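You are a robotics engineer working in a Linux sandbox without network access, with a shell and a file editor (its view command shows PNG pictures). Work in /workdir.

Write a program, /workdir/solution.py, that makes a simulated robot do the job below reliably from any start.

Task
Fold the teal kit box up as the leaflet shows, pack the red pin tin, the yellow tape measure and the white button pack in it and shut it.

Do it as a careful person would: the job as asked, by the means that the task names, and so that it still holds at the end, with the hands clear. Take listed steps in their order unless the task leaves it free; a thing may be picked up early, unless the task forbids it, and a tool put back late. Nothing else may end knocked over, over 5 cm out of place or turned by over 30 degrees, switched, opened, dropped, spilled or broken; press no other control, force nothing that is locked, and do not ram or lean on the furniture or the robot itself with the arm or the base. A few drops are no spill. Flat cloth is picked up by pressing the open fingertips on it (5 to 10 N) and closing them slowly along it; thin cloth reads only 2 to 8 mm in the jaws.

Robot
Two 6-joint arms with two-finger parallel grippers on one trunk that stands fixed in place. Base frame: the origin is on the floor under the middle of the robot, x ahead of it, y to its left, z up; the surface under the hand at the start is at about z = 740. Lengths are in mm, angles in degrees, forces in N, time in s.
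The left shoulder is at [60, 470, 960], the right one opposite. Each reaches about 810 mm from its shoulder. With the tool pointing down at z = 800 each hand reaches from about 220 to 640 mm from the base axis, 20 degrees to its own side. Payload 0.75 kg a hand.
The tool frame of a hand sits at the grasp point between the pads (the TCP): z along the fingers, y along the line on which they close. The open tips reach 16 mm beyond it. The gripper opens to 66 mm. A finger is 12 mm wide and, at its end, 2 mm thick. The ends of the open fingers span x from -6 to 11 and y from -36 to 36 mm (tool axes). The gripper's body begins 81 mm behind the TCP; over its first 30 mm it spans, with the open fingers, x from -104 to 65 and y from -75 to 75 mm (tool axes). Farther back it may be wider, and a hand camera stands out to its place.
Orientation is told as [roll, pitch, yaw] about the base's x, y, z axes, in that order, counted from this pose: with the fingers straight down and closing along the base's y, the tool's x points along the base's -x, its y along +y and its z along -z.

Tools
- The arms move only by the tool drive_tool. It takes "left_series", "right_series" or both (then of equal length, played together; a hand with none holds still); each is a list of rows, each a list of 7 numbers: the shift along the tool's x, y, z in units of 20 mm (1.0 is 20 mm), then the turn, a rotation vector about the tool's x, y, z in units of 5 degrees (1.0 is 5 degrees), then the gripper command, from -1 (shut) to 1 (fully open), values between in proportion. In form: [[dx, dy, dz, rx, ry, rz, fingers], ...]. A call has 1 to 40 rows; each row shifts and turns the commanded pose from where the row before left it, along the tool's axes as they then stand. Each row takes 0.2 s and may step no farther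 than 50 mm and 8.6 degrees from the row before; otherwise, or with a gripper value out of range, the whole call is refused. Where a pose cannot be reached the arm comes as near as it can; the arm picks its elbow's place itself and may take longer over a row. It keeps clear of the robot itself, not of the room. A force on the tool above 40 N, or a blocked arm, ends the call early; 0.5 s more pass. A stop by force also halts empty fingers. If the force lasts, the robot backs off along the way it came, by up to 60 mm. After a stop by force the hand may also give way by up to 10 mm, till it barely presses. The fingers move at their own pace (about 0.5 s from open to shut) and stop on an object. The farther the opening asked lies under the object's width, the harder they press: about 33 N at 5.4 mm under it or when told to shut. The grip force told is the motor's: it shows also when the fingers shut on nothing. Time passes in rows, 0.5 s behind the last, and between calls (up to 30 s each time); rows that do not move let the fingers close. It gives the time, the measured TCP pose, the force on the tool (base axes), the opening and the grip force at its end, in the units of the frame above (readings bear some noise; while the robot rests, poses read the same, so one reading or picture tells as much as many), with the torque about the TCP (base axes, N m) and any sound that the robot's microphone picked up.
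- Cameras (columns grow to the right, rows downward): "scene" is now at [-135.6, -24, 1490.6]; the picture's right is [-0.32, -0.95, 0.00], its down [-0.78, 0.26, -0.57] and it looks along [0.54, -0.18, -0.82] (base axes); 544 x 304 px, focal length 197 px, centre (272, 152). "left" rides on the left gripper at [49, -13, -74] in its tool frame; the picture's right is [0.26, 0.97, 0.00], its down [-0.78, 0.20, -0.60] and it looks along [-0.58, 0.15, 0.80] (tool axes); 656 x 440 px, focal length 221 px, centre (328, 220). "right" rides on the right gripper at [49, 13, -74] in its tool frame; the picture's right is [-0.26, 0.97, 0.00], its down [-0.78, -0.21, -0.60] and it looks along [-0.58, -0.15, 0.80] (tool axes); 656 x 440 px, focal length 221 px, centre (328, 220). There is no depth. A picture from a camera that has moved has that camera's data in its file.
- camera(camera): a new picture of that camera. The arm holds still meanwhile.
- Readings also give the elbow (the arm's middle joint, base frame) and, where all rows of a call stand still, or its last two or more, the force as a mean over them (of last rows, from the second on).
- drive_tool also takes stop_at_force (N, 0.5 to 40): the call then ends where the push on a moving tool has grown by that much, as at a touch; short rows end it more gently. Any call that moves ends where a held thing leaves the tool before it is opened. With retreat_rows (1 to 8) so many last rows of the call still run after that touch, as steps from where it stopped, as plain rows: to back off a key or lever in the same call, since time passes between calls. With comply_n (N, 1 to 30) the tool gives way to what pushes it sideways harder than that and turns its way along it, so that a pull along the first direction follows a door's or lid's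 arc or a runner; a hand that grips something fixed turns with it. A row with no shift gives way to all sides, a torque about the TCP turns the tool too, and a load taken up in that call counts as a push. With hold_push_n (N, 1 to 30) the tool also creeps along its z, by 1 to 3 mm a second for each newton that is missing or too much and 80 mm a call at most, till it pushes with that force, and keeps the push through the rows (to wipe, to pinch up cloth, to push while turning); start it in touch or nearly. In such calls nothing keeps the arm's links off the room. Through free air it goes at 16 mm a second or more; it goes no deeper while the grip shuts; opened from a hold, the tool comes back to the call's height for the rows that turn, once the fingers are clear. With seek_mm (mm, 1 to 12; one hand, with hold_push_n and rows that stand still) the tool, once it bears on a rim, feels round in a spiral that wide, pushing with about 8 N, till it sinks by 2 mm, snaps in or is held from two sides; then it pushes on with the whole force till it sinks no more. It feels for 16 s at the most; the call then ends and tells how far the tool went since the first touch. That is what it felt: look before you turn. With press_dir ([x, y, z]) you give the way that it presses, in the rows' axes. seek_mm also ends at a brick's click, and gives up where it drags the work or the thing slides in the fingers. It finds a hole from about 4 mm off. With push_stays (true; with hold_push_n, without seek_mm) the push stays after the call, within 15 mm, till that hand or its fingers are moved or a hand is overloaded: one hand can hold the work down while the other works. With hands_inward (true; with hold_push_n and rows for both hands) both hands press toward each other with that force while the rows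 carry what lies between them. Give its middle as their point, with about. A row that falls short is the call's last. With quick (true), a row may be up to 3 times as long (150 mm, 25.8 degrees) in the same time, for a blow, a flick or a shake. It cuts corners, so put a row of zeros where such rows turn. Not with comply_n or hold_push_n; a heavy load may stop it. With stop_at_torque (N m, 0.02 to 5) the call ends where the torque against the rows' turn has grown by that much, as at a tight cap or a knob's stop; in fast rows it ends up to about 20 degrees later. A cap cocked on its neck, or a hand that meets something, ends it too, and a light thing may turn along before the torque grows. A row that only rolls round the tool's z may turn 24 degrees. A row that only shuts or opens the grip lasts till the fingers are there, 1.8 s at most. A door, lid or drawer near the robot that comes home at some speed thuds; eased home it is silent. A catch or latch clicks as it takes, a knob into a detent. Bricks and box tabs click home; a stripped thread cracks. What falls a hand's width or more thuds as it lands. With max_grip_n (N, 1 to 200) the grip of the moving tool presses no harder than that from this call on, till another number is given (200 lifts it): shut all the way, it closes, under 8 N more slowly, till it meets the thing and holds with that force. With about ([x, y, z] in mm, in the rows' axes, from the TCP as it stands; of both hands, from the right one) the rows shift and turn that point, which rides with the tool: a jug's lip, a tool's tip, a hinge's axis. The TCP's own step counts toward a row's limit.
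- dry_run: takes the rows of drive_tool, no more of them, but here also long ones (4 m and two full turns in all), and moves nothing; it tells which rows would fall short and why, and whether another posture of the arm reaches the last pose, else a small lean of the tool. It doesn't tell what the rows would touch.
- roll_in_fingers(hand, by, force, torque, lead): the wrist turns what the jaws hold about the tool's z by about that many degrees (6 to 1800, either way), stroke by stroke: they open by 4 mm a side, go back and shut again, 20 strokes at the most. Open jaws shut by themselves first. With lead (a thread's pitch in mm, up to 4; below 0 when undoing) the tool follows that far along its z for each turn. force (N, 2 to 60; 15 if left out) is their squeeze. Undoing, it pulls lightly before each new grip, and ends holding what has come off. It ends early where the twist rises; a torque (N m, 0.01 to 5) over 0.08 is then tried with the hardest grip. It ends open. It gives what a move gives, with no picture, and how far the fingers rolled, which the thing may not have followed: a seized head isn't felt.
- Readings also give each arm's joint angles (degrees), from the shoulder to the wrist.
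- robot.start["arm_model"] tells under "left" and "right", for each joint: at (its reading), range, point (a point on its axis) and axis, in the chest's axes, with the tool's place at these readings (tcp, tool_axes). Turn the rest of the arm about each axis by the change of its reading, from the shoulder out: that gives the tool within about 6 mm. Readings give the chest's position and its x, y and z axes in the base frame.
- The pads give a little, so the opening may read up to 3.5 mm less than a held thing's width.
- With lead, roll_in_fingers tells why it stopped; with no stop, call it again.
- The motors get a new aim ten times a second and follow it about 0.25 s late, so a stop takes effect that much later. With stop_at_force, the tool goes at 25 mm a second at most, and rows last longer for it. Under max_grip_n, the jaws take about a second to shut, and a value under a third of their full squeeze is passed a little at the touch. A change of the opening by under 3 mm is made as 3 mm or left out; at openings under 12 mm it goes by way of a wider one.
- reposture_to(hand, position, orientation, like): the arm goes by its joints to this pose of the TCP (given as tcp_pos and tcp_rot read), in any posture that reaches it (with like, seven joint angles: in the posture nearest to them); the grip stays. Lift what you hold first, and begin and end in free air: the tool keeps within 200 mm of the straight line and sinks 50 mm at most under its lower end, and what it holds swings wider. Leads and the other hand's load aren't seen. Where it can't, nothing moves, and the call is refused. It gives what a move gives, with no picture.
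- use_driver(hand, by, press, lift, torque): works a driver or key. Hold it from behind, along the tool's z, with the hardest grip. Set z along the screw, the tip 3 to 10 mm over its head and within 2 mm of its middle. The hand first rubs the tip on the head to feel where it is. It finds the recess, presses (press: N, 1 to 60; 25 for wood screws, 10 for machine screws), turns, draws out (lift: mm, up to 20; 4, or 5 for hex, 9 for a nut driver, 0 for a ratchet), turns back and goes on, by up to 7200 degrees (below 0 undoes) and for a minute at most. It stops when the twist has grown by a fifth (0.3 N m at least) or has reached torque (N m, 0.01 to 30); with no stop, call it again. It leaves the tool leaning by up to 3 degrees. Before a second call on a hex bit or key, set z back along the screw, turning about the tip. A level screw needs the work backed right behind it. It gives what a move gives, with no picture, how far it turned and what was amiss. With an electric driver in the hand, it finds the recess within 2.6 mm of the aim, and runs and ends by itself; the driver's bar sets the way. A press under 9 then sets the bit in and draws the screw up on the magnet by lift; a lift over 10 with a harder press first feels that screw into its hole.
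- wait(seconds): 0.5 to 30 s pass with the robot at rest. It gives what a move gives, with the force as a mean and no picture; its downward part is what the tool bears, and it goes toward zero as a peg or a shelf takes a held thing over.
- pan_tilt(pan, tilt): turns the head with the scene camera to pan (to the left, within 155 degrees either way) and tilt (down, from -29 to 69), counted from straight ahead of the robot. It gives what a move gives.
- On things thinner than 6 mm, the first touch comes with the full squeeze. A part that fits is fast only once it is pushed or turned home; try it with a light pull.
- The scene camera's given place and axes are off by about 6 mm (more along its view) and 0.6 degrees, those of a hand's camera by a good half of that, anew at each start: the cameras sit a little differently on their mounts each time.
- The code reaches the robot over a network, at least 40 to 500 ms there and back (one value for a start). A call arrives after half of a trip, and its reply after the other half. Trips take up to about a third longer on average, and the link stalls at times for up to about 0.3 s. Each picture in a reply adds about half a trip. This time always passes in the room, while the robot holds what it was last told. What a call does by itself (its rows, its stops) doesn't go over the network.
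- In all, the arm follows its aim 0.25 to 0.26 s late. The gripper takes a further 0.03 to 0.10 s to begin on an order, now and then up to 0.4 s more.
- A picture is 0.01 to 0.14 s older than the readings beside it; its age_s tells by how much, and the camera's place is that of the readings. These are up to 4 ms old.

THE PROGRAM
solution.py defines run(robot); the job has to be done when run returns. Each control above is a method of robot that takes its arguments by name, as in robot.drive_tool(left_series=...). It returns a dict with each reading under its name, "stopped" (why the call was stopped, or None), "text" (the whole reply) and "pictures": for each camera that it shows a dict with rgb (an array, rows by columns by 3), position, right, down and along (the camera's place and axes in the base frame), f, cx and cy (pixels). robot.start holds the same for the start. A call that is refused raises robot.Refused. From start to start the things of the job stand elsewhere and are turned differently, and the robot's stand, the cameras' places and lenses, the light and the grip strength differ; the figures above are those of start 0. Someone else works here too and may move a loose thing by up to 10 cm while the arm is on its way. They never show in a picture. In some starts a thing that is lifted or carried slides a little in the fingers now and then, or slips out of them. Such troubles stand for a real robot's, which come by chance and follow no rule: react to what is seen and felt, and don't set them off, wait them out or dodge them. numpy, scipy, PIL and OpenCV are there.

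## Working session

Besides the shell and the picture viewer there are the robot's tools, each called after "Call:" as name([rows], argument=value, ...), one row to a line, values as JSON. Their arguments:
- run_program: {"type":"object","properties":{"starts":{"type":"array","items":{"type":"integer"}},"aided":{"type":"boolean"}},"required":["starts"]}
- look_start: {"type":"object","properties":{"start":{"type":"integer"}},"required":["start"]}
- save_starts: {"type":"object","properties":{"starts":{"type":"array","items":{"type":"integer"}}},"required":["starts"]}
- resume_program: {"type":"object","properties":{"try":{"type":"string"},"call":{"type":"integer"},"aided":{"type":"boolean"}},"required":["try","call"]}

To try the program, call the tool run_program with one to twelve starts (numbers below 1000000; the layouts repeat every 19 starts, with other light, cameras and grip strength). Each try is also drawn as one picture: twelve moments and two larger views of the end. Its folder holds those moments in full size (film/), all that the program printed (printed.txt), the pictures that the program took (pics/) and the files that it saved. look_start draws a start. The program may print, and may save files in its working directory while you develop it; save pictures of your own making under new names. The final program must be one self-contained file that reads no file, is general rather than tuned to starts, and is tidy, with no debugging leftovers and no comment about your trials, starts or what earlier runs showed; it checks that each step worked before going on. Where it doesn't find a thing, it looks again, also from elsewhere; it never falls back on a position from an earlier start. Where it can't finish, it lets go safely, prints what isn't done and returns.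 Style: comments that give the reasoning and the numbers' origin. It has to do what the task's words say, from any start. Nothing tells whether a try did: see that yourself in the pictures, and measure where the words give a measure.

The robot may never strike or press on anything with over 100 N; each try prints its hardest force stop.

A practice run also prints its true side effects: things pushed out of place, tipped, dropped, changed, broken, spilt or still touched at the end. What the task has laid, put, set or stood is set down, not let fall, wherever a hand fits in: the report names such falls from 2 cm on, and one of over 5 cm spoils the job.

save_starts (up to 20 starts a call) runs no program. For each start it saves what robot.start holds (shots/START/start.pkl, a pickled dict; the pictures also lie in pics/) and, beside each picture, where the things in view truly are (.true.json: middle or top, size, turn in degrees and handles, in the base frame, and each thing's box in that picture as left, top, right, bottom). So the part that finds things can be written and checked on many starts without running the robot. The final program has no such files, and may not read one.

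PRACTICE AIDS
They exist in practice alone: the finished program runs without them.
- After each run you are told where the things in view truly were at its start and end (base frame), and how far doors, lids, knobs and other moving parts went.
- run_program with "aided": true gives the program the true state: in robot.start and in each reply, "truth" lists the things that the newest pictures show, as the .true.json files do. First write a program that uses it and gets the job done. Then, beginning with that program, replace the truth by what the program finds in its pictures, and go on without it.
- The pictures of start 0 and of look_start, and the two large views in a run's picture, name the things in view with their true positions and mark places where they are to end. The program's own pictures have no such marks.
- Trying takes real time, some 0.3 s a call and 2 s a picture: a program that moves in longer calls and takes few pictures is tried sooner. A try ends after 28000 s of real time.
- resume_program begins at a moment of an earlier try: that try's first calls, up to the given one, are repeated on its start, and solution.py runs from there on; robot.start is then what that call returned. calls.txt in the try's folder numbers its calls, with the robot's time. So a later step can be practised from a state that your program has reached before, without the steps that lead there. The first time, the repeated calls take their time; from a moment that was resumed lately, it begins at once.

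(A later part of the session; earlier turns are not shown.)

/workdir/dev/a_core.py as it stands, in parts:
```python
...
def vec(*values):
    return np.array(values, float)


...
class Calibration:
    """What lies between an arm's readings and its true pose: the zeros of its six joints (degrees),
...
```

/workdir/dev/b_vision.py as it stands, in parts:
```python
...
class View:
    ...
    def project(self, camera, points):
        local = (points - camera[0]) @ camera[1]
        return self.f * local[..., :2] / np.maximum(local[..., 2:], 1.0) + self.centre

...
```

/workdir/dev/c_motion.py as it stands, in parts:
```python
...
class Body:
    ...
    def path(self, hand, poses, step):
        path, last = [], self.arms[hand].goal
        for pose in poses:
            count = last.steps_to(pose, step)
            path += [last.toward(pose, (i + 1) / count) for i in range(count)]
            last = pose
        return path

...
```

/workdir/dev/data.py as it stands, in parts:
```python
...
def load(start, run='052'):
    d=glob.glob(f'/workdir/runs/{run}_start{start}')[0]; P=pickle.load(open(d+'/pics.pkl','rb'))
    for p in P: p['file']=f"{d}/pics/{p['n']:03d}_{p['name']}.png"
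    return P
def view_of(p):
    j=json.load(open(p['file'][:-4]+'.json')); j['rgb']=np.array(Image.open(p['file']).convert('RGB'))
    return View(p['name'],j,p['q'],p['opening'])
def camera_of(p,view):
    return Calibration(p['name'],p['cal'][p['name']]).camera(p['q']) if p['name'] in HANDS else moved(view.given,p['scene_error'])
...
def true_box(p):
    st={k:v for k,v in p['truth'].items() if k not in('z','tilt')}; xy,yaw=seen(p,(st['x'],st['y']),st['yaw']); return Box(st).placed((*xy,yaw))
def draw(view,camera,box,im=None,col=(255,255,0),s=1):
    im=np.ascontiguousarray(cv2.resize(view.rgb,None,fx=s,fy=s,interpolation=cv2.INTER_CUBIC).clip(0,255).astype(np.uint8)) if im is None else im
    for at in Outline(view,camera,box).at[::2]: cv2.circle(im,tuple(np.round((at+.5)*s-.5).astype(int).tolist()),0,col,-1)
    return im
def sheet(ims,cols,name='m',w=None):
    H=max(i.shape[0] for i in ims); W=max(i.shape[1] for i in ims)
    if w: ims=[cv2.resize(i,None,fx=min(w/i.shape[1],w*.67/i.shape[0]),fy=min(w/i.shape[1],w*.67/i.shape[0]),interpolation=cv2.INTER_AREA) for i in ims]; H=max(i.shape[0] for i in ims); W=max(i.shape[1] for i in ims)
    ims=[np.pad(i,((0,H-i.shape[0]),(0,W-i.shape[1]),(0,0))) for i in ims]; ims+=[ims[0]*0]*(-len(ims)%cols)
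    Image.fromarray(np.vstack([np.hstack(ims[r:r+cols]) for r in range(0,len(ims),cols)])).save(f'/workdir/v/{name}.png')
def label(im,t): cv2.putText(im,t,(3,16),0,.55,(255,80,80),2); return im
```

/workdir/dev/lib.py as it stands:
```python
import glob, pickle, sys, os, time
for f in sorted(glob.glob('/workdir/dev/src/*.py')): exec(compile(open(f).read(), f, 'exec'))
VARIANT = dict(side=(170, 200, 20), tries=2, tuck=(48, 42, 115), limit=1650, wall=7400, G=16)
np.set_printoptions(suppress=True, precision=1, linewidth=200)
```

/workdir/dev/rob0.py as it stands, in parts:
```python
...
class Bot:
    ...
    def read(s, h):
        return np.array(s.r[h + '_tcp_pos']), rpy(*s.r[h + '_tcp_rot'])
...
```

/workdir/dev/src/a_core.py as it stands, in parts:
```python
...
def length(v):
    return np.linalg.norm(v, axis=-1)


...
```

```bash
cd /workdir/dev; python3 - <<'E'
s=open('data.py').read()
s=s.replace('''    for p in P: p['file']=f"{d}/pics/{p['n']:03d}_{p['name']}.png"\n''','''    F=sorted([f for f in glob.glob(d+'/pics/*.png') if '/000_' not in f],key=lambda f:int(os.path.basename(f).split('_')[0]))
    for p,f in zip(P,F): p['file']=f; assert p['name'] in os.path.basename(f); p['step']=[w for w in p['who'] if w not in('true_observe','true_things','g','spy_look')][-1]\n''')
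open('data.py','w').write(s)
E
python3 - <<'E'
exec(open('/workdir/dev/data.py').read())
P=load(47); last=None; out=[]
for i,p in enumerate(P):
    k=p['step']
    if k!=last: out.append(f"\n{k}:"); last=k
    out.append(f"{i}{p['name'][0]}")
print(' '.join(out).replace('\n','; '))
ims=[]
for i in (13,15,24,38,39,40,62,63,64):
    p=P[i]; v=view_of(p); ims.append(label(draw(v,camera_of(p,v),true_box(p)),f"{i} {p['step']}"))
sheet(ims,3)
E
```

```text
; survey: 0l 1l 2l 3l 4l 5r 6r 7r 8r 9r 10r 11s ; begin: 12s ; get_ready: 13l ; lift: 14l 15l ; slide: 16l 17r 18s 19l 20r 21s ; get_ready: 22l 23l ; lift: 24l ; get_ready: 25l ; stroke: 26l ; slide: 27l 28r 29s 30l 31r 32s ; get_ready: 33l ; lift: 34l 35l ; get_ready: 36l ; stroke: 37l ; slide: 38l 39r 40s 41l 42r 43s ; get_ready: 44l 45r 46s ; push_ear: 47l 48r 49s ; get_ready: 50l 51r 52s ; push_ear: 53l 54r 55s ; slide: 56l 57r 58s 59l 60r 61s ; get_ready: 62r 63l 64s ; push_ear: 65r 66l 67s ; slide: 68l 69r 70s 71l 72r 73s ; get_ready: 74r 75l 76s ; push_ear: 77r 78l 79s ; get_ready: 80l 81r 82s ; lock_front: 83l 84r 85s ; get_ready: 86l 87r 88s ; lock_front: 89r 90l 91r 92s ; get_ready: 93l ; lift: 94l 95l 96l ; stroke: 97l ; slide: 98l 99r 100s 101l 102r 103s ; get_ready: 104l ; stroke: 105l ; get_ready: 106l ; stroke: 107l ; slide: 108l 109r 110s 111l 112r 113s ; get_ready: 114l ; lift: 115l 116l 117l 118l 119l 120l 121l 122l 123l 124l 125l 126l 127l ; stroke: 128l 129l ; get_ready: 130l ; lift: 131l 132l ; stand_back: 133r ; slide: 134l 135r 136s 137l 138r 139s ; get_ready: 140l 141r 142s ; raise_back: 143l 144l 145r 146s ; get_ready: 147l 148r 149s ; raise_back: 150l 151l 152r 153s ; stages: 154l 155r 156s ; pack: 157r 158r 159r 160r 161r 162r 163r 164r
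```

View /workdir/v/m.png

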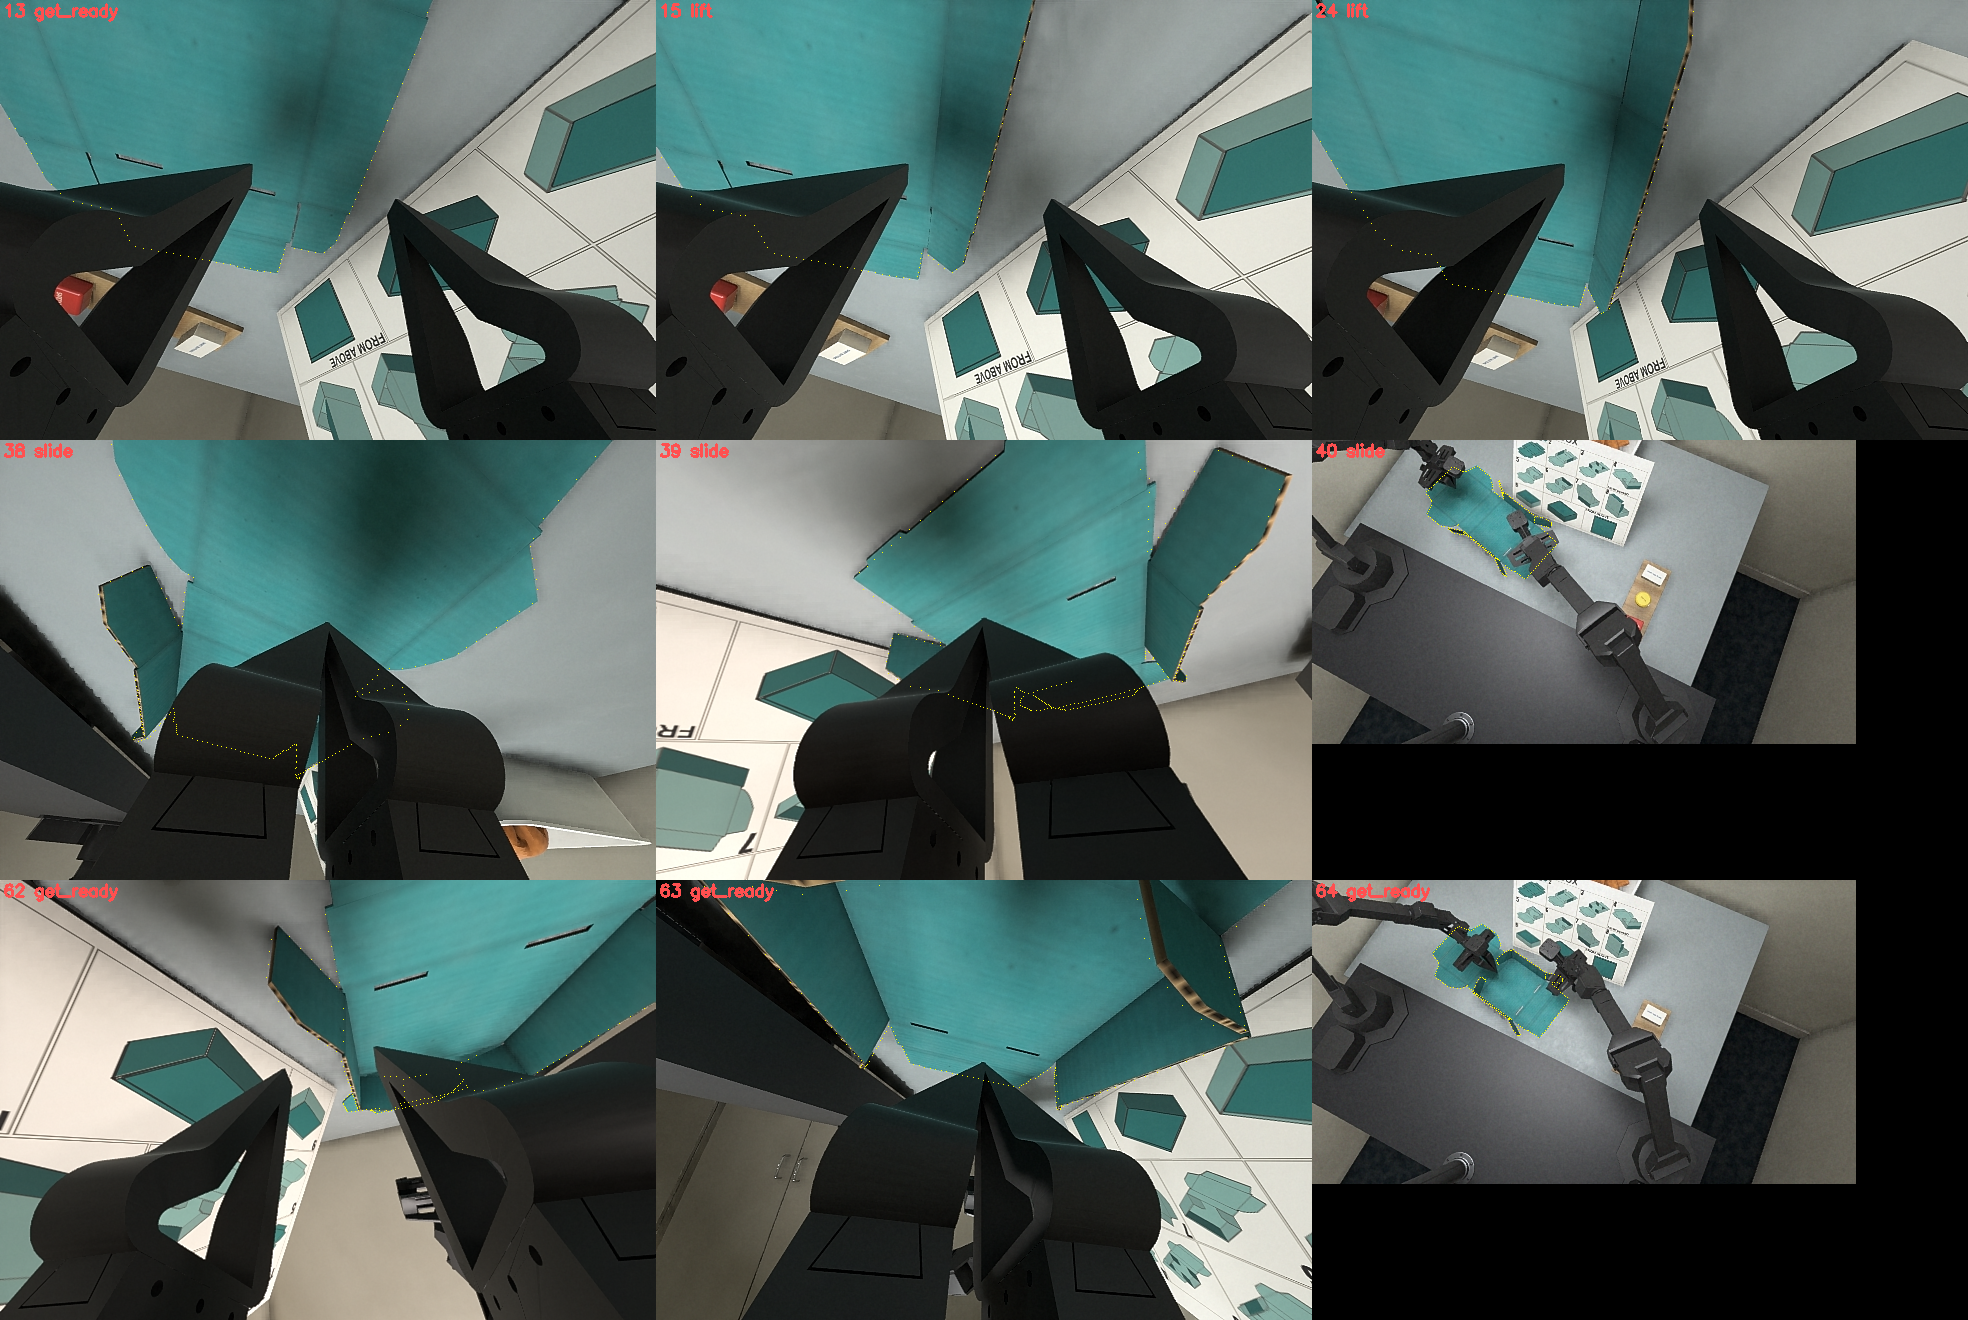

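```bash
cd /workdir/dev; python3 - <<'E'
exec(open('/workdir/dev/data.py').read())
P=load(47); ims=[]
for i in (81,84,89,90,96,107,128,132,141,143,145,157):
    p=P[i]; v=view_of(p); ims.append(label(draw(v,camera_of(p,v),true_box(p)),f"{i} {p['step']}"))
sheet(ims,3,w=560)
E
```

```text
(no output)
```

View /workdir/v/m.png

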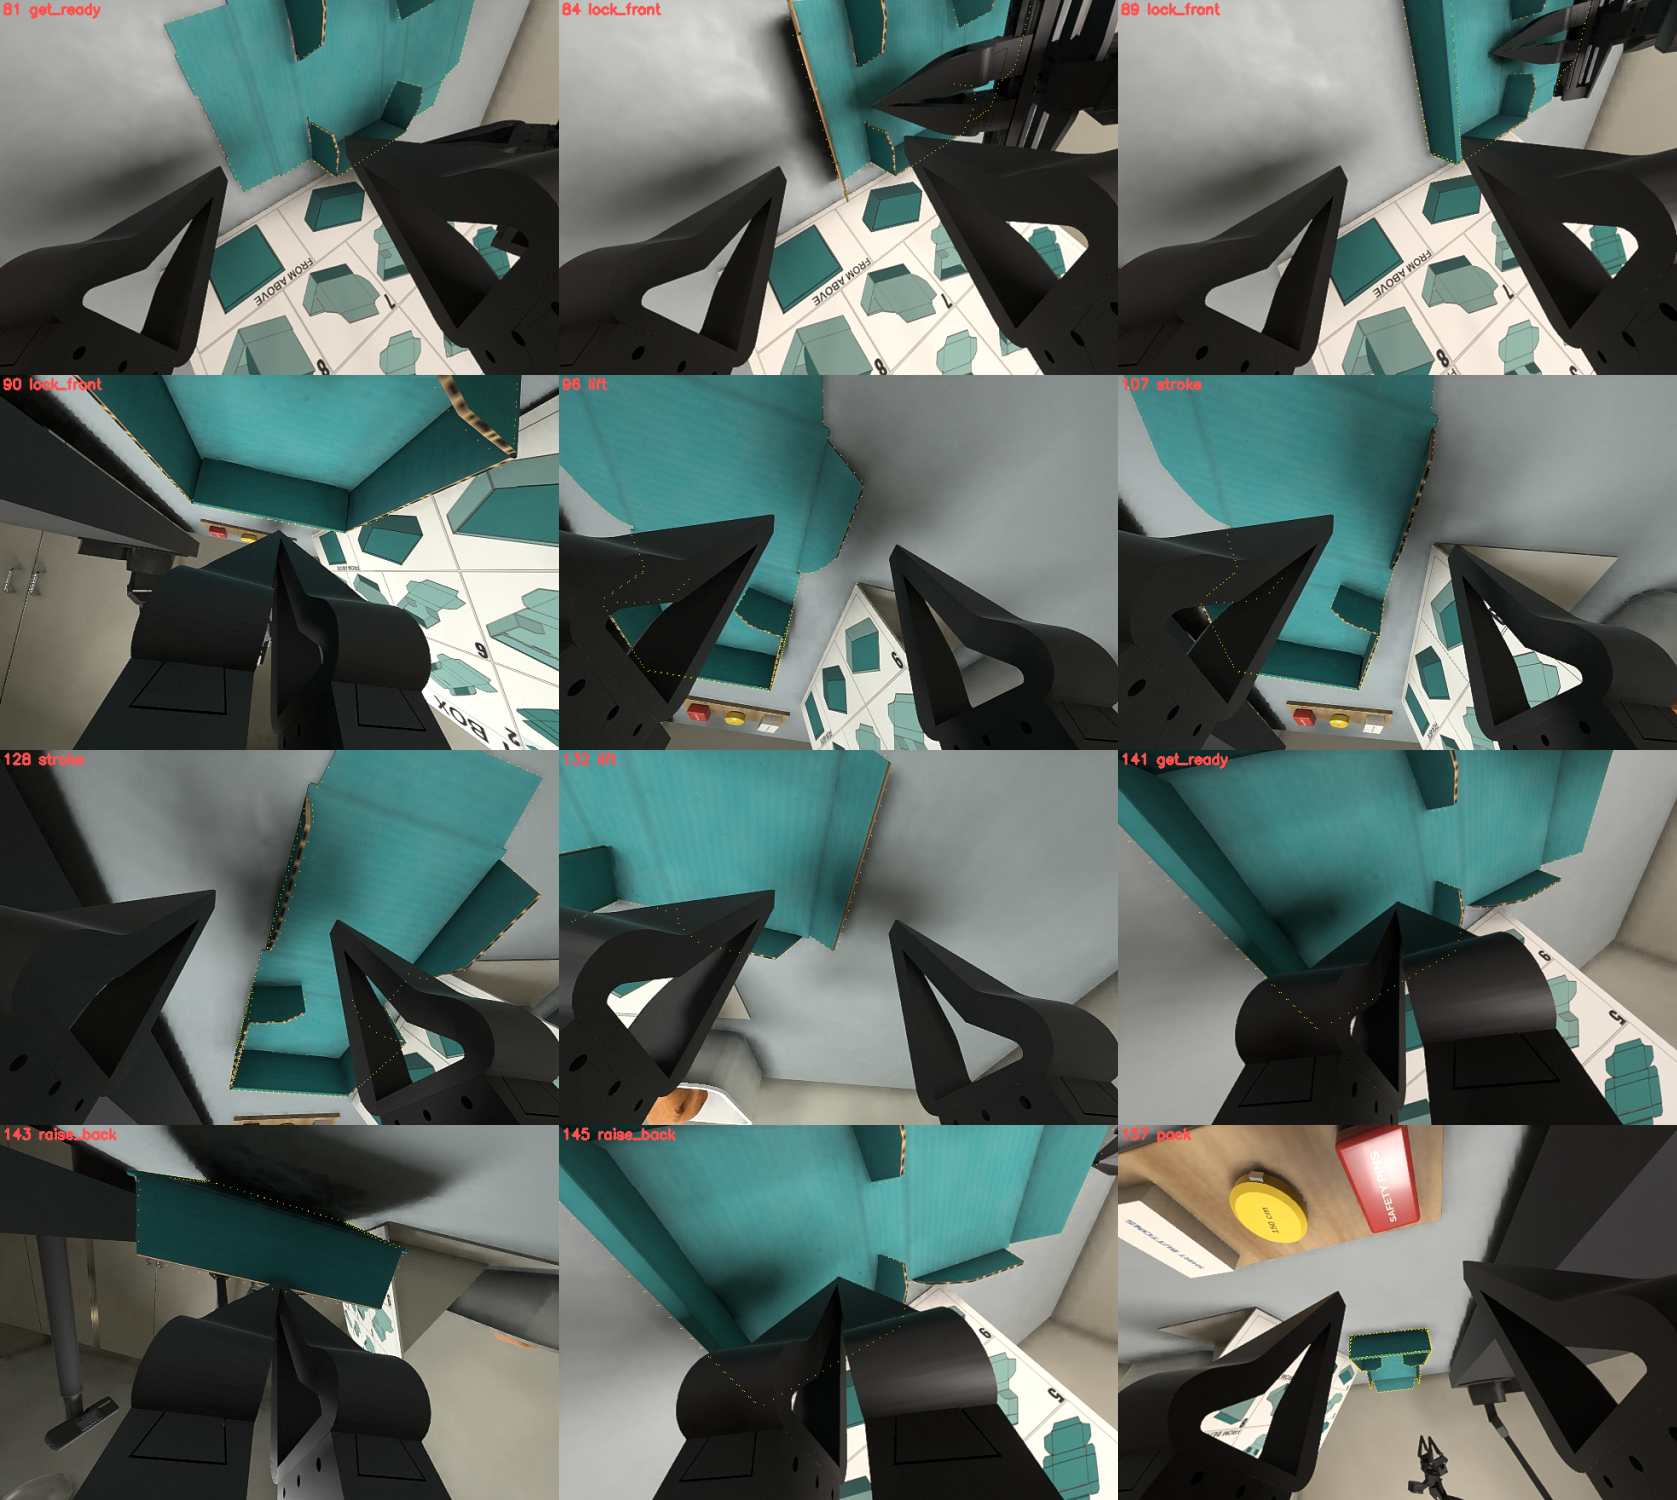

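```bash
cd /workdir/dev; python3 - <<'E'
exec(open('/workdir/dev/data.py').read())
for s in (31,32,33,34,35,36,37,39,40,42,47,48):
    P=load(s); last={}; out=[]
    for p in P:
        for k,t in p['things'].items():
            if k.startswith('teal kit box '): continue
            c=vec(*t['centre'],t['yaw'])
            if k in last and length((c-last[k])[:2])>(12 if k[0]!='t' else 30) and not(k[0]=='t' and p['step']=='slide'): out.append(f"{p['n']} {p['step']} {k.split()[-1]} {(c-last[k]).astype(int)}")
            last[k]=c
    print(s,'; '.join(out)[:520])
print({k for p in P for k in p['things']} - {k for k in P[-1]['things'] if k.startswith('teal')}); print(P[-1]['things']['box leaflet'],P[-1]['things']['red pin tin'])
E
```

```text
31 599 pack tin [ -4 275  78 241]; 621 pack pack [-110  210   78  -19]; 642 pack measure [-61 186  81  41]; 677 push_shut box [ -27 -131    0    1]; 677 push_shut tin [ -28 -134    0    2]; 677 push_shut measure [ -25 -130    0    2]; 677 push_shut pack [ -28 -131    0    2]; 703 push_shut box [ 4 35  0  0]; 703 push_shut tin [ 3 30  0  1]; 703 push_shut measure [ 3 29  0  1]; 703 push_shut pack [ 3 32  0  1]; 703 push_shut board [  6 -46   0  -6]; 732 push_shut box [ -40 -111    0   -3]; 732 push_shut tin [ -37 -108 
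32 617 pack tin [-158  239   82  -20]; 636 pack box [ 53 186   0  14]; 636 pack tin [ 48 178   0  14]; 636 pack pack [  81  271   72 -193]
33 442 lock_front box [24 22  0 -8]; 765 pack tin [-195  285   81   60]; 781 pack pack [  55  321   74 -112]; 800 pack measure [-81 249  79  83]; 832 push_shut box [ -31 -126    0    1]; 832 push_shut tin [ -33 -126    0    2]; 832 push_shut measure [ -30 -122    0    1]; 832 push_shut pack [ -32 -127    0    0]; 883 push_shut box [ -49 -108    0   -3]; 883 push_shut tin [ -48 -105    0   -2]; 883 push_shut measure [ -48 -102    0   -2]; 883 push_shut pack [ -47 -111    0   -5]
34 134 stages box [ 23 170   0  -3]; 290 get_ready leaflet [24  0  0 -3]; 440 stages board [  1 -16   0 359]
35 672 pack tin [ 68 244  74 202]; 691 pack pack [-21 335  75 209]; 713 pack measure [ 24 229  75  47]
36 
37 356 lock_front measure [-13  11   0   0]; 396 lock_front measure [-16   5   0   1]; 432 lock_front measure [-14  14   0   2]; 687 pack tin [-187  360   85 -162]; 714 pack pack [  46  184   -5 -119]; 736 pack measure [-43 229  77  32]; 777 push_shut box [  2 -47   1  -1]; 777 push_shut tin [  2 -45   0  -1]; 777 push_shut measure [ 10 -31  -8 -21]; 777 push_shut pack [  1 -47   0  -1]; 789 push_shut tin [ -2 -18   0  -1]; 789 push_shut measure [ -2 -19   0   0]; 789 push_shut pack [ -2 -19   0   0]; 803 push_shut pa
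39 176 stroke box [-37  10 133   1]
40 323 stages box [ 5 50  0 -1]; 567 pack box [-73 127   0 -10]; 567 pack tin [-13 -29   0  10]; 567 pack measure [ -8 -15   0   7]; 567 pack board [ -9 -16   0   8]; 616 push_shut box [ -2 -89  13  -2]; 628 push_shut box [ -2 -60 -11   1]; 647 get_ready box [  1 -33  24   0]; 667 push_shut box [  -9 -112  -24    1]
42 
47 776 pack tin [ 58 424  81 -14]; 800 pack pack [-62 415  82 174]; 819 pack measure [-15 362  82 235]
48 178 push_ear box [ 19 -29   0   3]; 178 push_ear tin [ 11 -19   0  -5]; 178 push_ear measure [  6 -13   0  -5]; 196 push_ear box [ 25 -37   0   1]; 196 push_ear tin [ 12 -32   0  -8]; 196 push_ear measure [  8 -20   0  -8]; 286 get_ready board [ 14 -33   0 -13]; 286 get_ready leaflet [22  1  0 -3]; 358 get_ready box [  7 -56   0   5]; 363 get_ready box [  6 -59   0   4]; 368 get_ready box [ 15 -49   0   1]; 368 get_ready measure [ 13 -26   0   6]; 394 pack box [  50 -113    0    5]; 394 pack tin [ 53 -35   0  31]; 
{'notions board', 'red pin tin', 'white button pack', 'yellow tape measure', 'box leaflet'}
{'name': 'box leaflet', 'centre': [659.0, 174.0, 873.0], 'size': [420.0, 193.0, 265.0], 'yaw': -82.0, 'tilt': 0, 'foot_top_z': [740.0, 1005.0]} {'name': 'red pin tin', 'centre': [578.0, -312.0, 759.0], 'size': [66.0, 44.0, 20.0], 'yaw': 128.0, 'tilt': 0, 'foot_top_z': [749.0, 769.0]}
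```

```bash
cd /workdir/dev; python3 - <<'E'
exec(open('/workdir/dev/data.py').read())
ims=[]
for s,i in ((47,13),(47,143),(31,60),(33,100),(35,75),(36,61),(37,110),(40,90),(48,63)):
    P=load(s); p=P[i]
    if p['name']=='scene': p=P[i-1]
    v=view_of(p); sm=cv2.GaussianBlur(v.rgb,(0,0),.8)
    brown=(sm[...,0]+12)/(sm[...,2]+12)
    im=v.rgb*.6; im[v.teal]+=(0,70,0); im[v.dark]+=(0,0,90); im[brown>1.3]+=(120,0,0)
    im=np.ascontiguousarray(im.clip(0,255).astype(np.uint8))
    mount=Calibration(p['name'],p['cal'][p['name']]).mount()
    for sg in (1,-1):
        pts=np.array([(x,sg*(p['opening']/2+y),z) for x,y,z in [(-.4,0,16.5),(9,0,16.5),(9,2.3,17.2),(14.6,13.7,-10),(-19,5,-35),(24,4,-22),(24,27,-22),(29,30,-45),(29,3,-45),(-19,5,-60)]])
        cv2.polylines(im,[cv2.convexHull(np.round(v.project(mount,pts)).astype(np.int32))],True,(255,255,0),1)
    ims.append(label(im,f'{s} {i}'))
sheet(ims,3,w=560)
E
```

```text
(no output)
```

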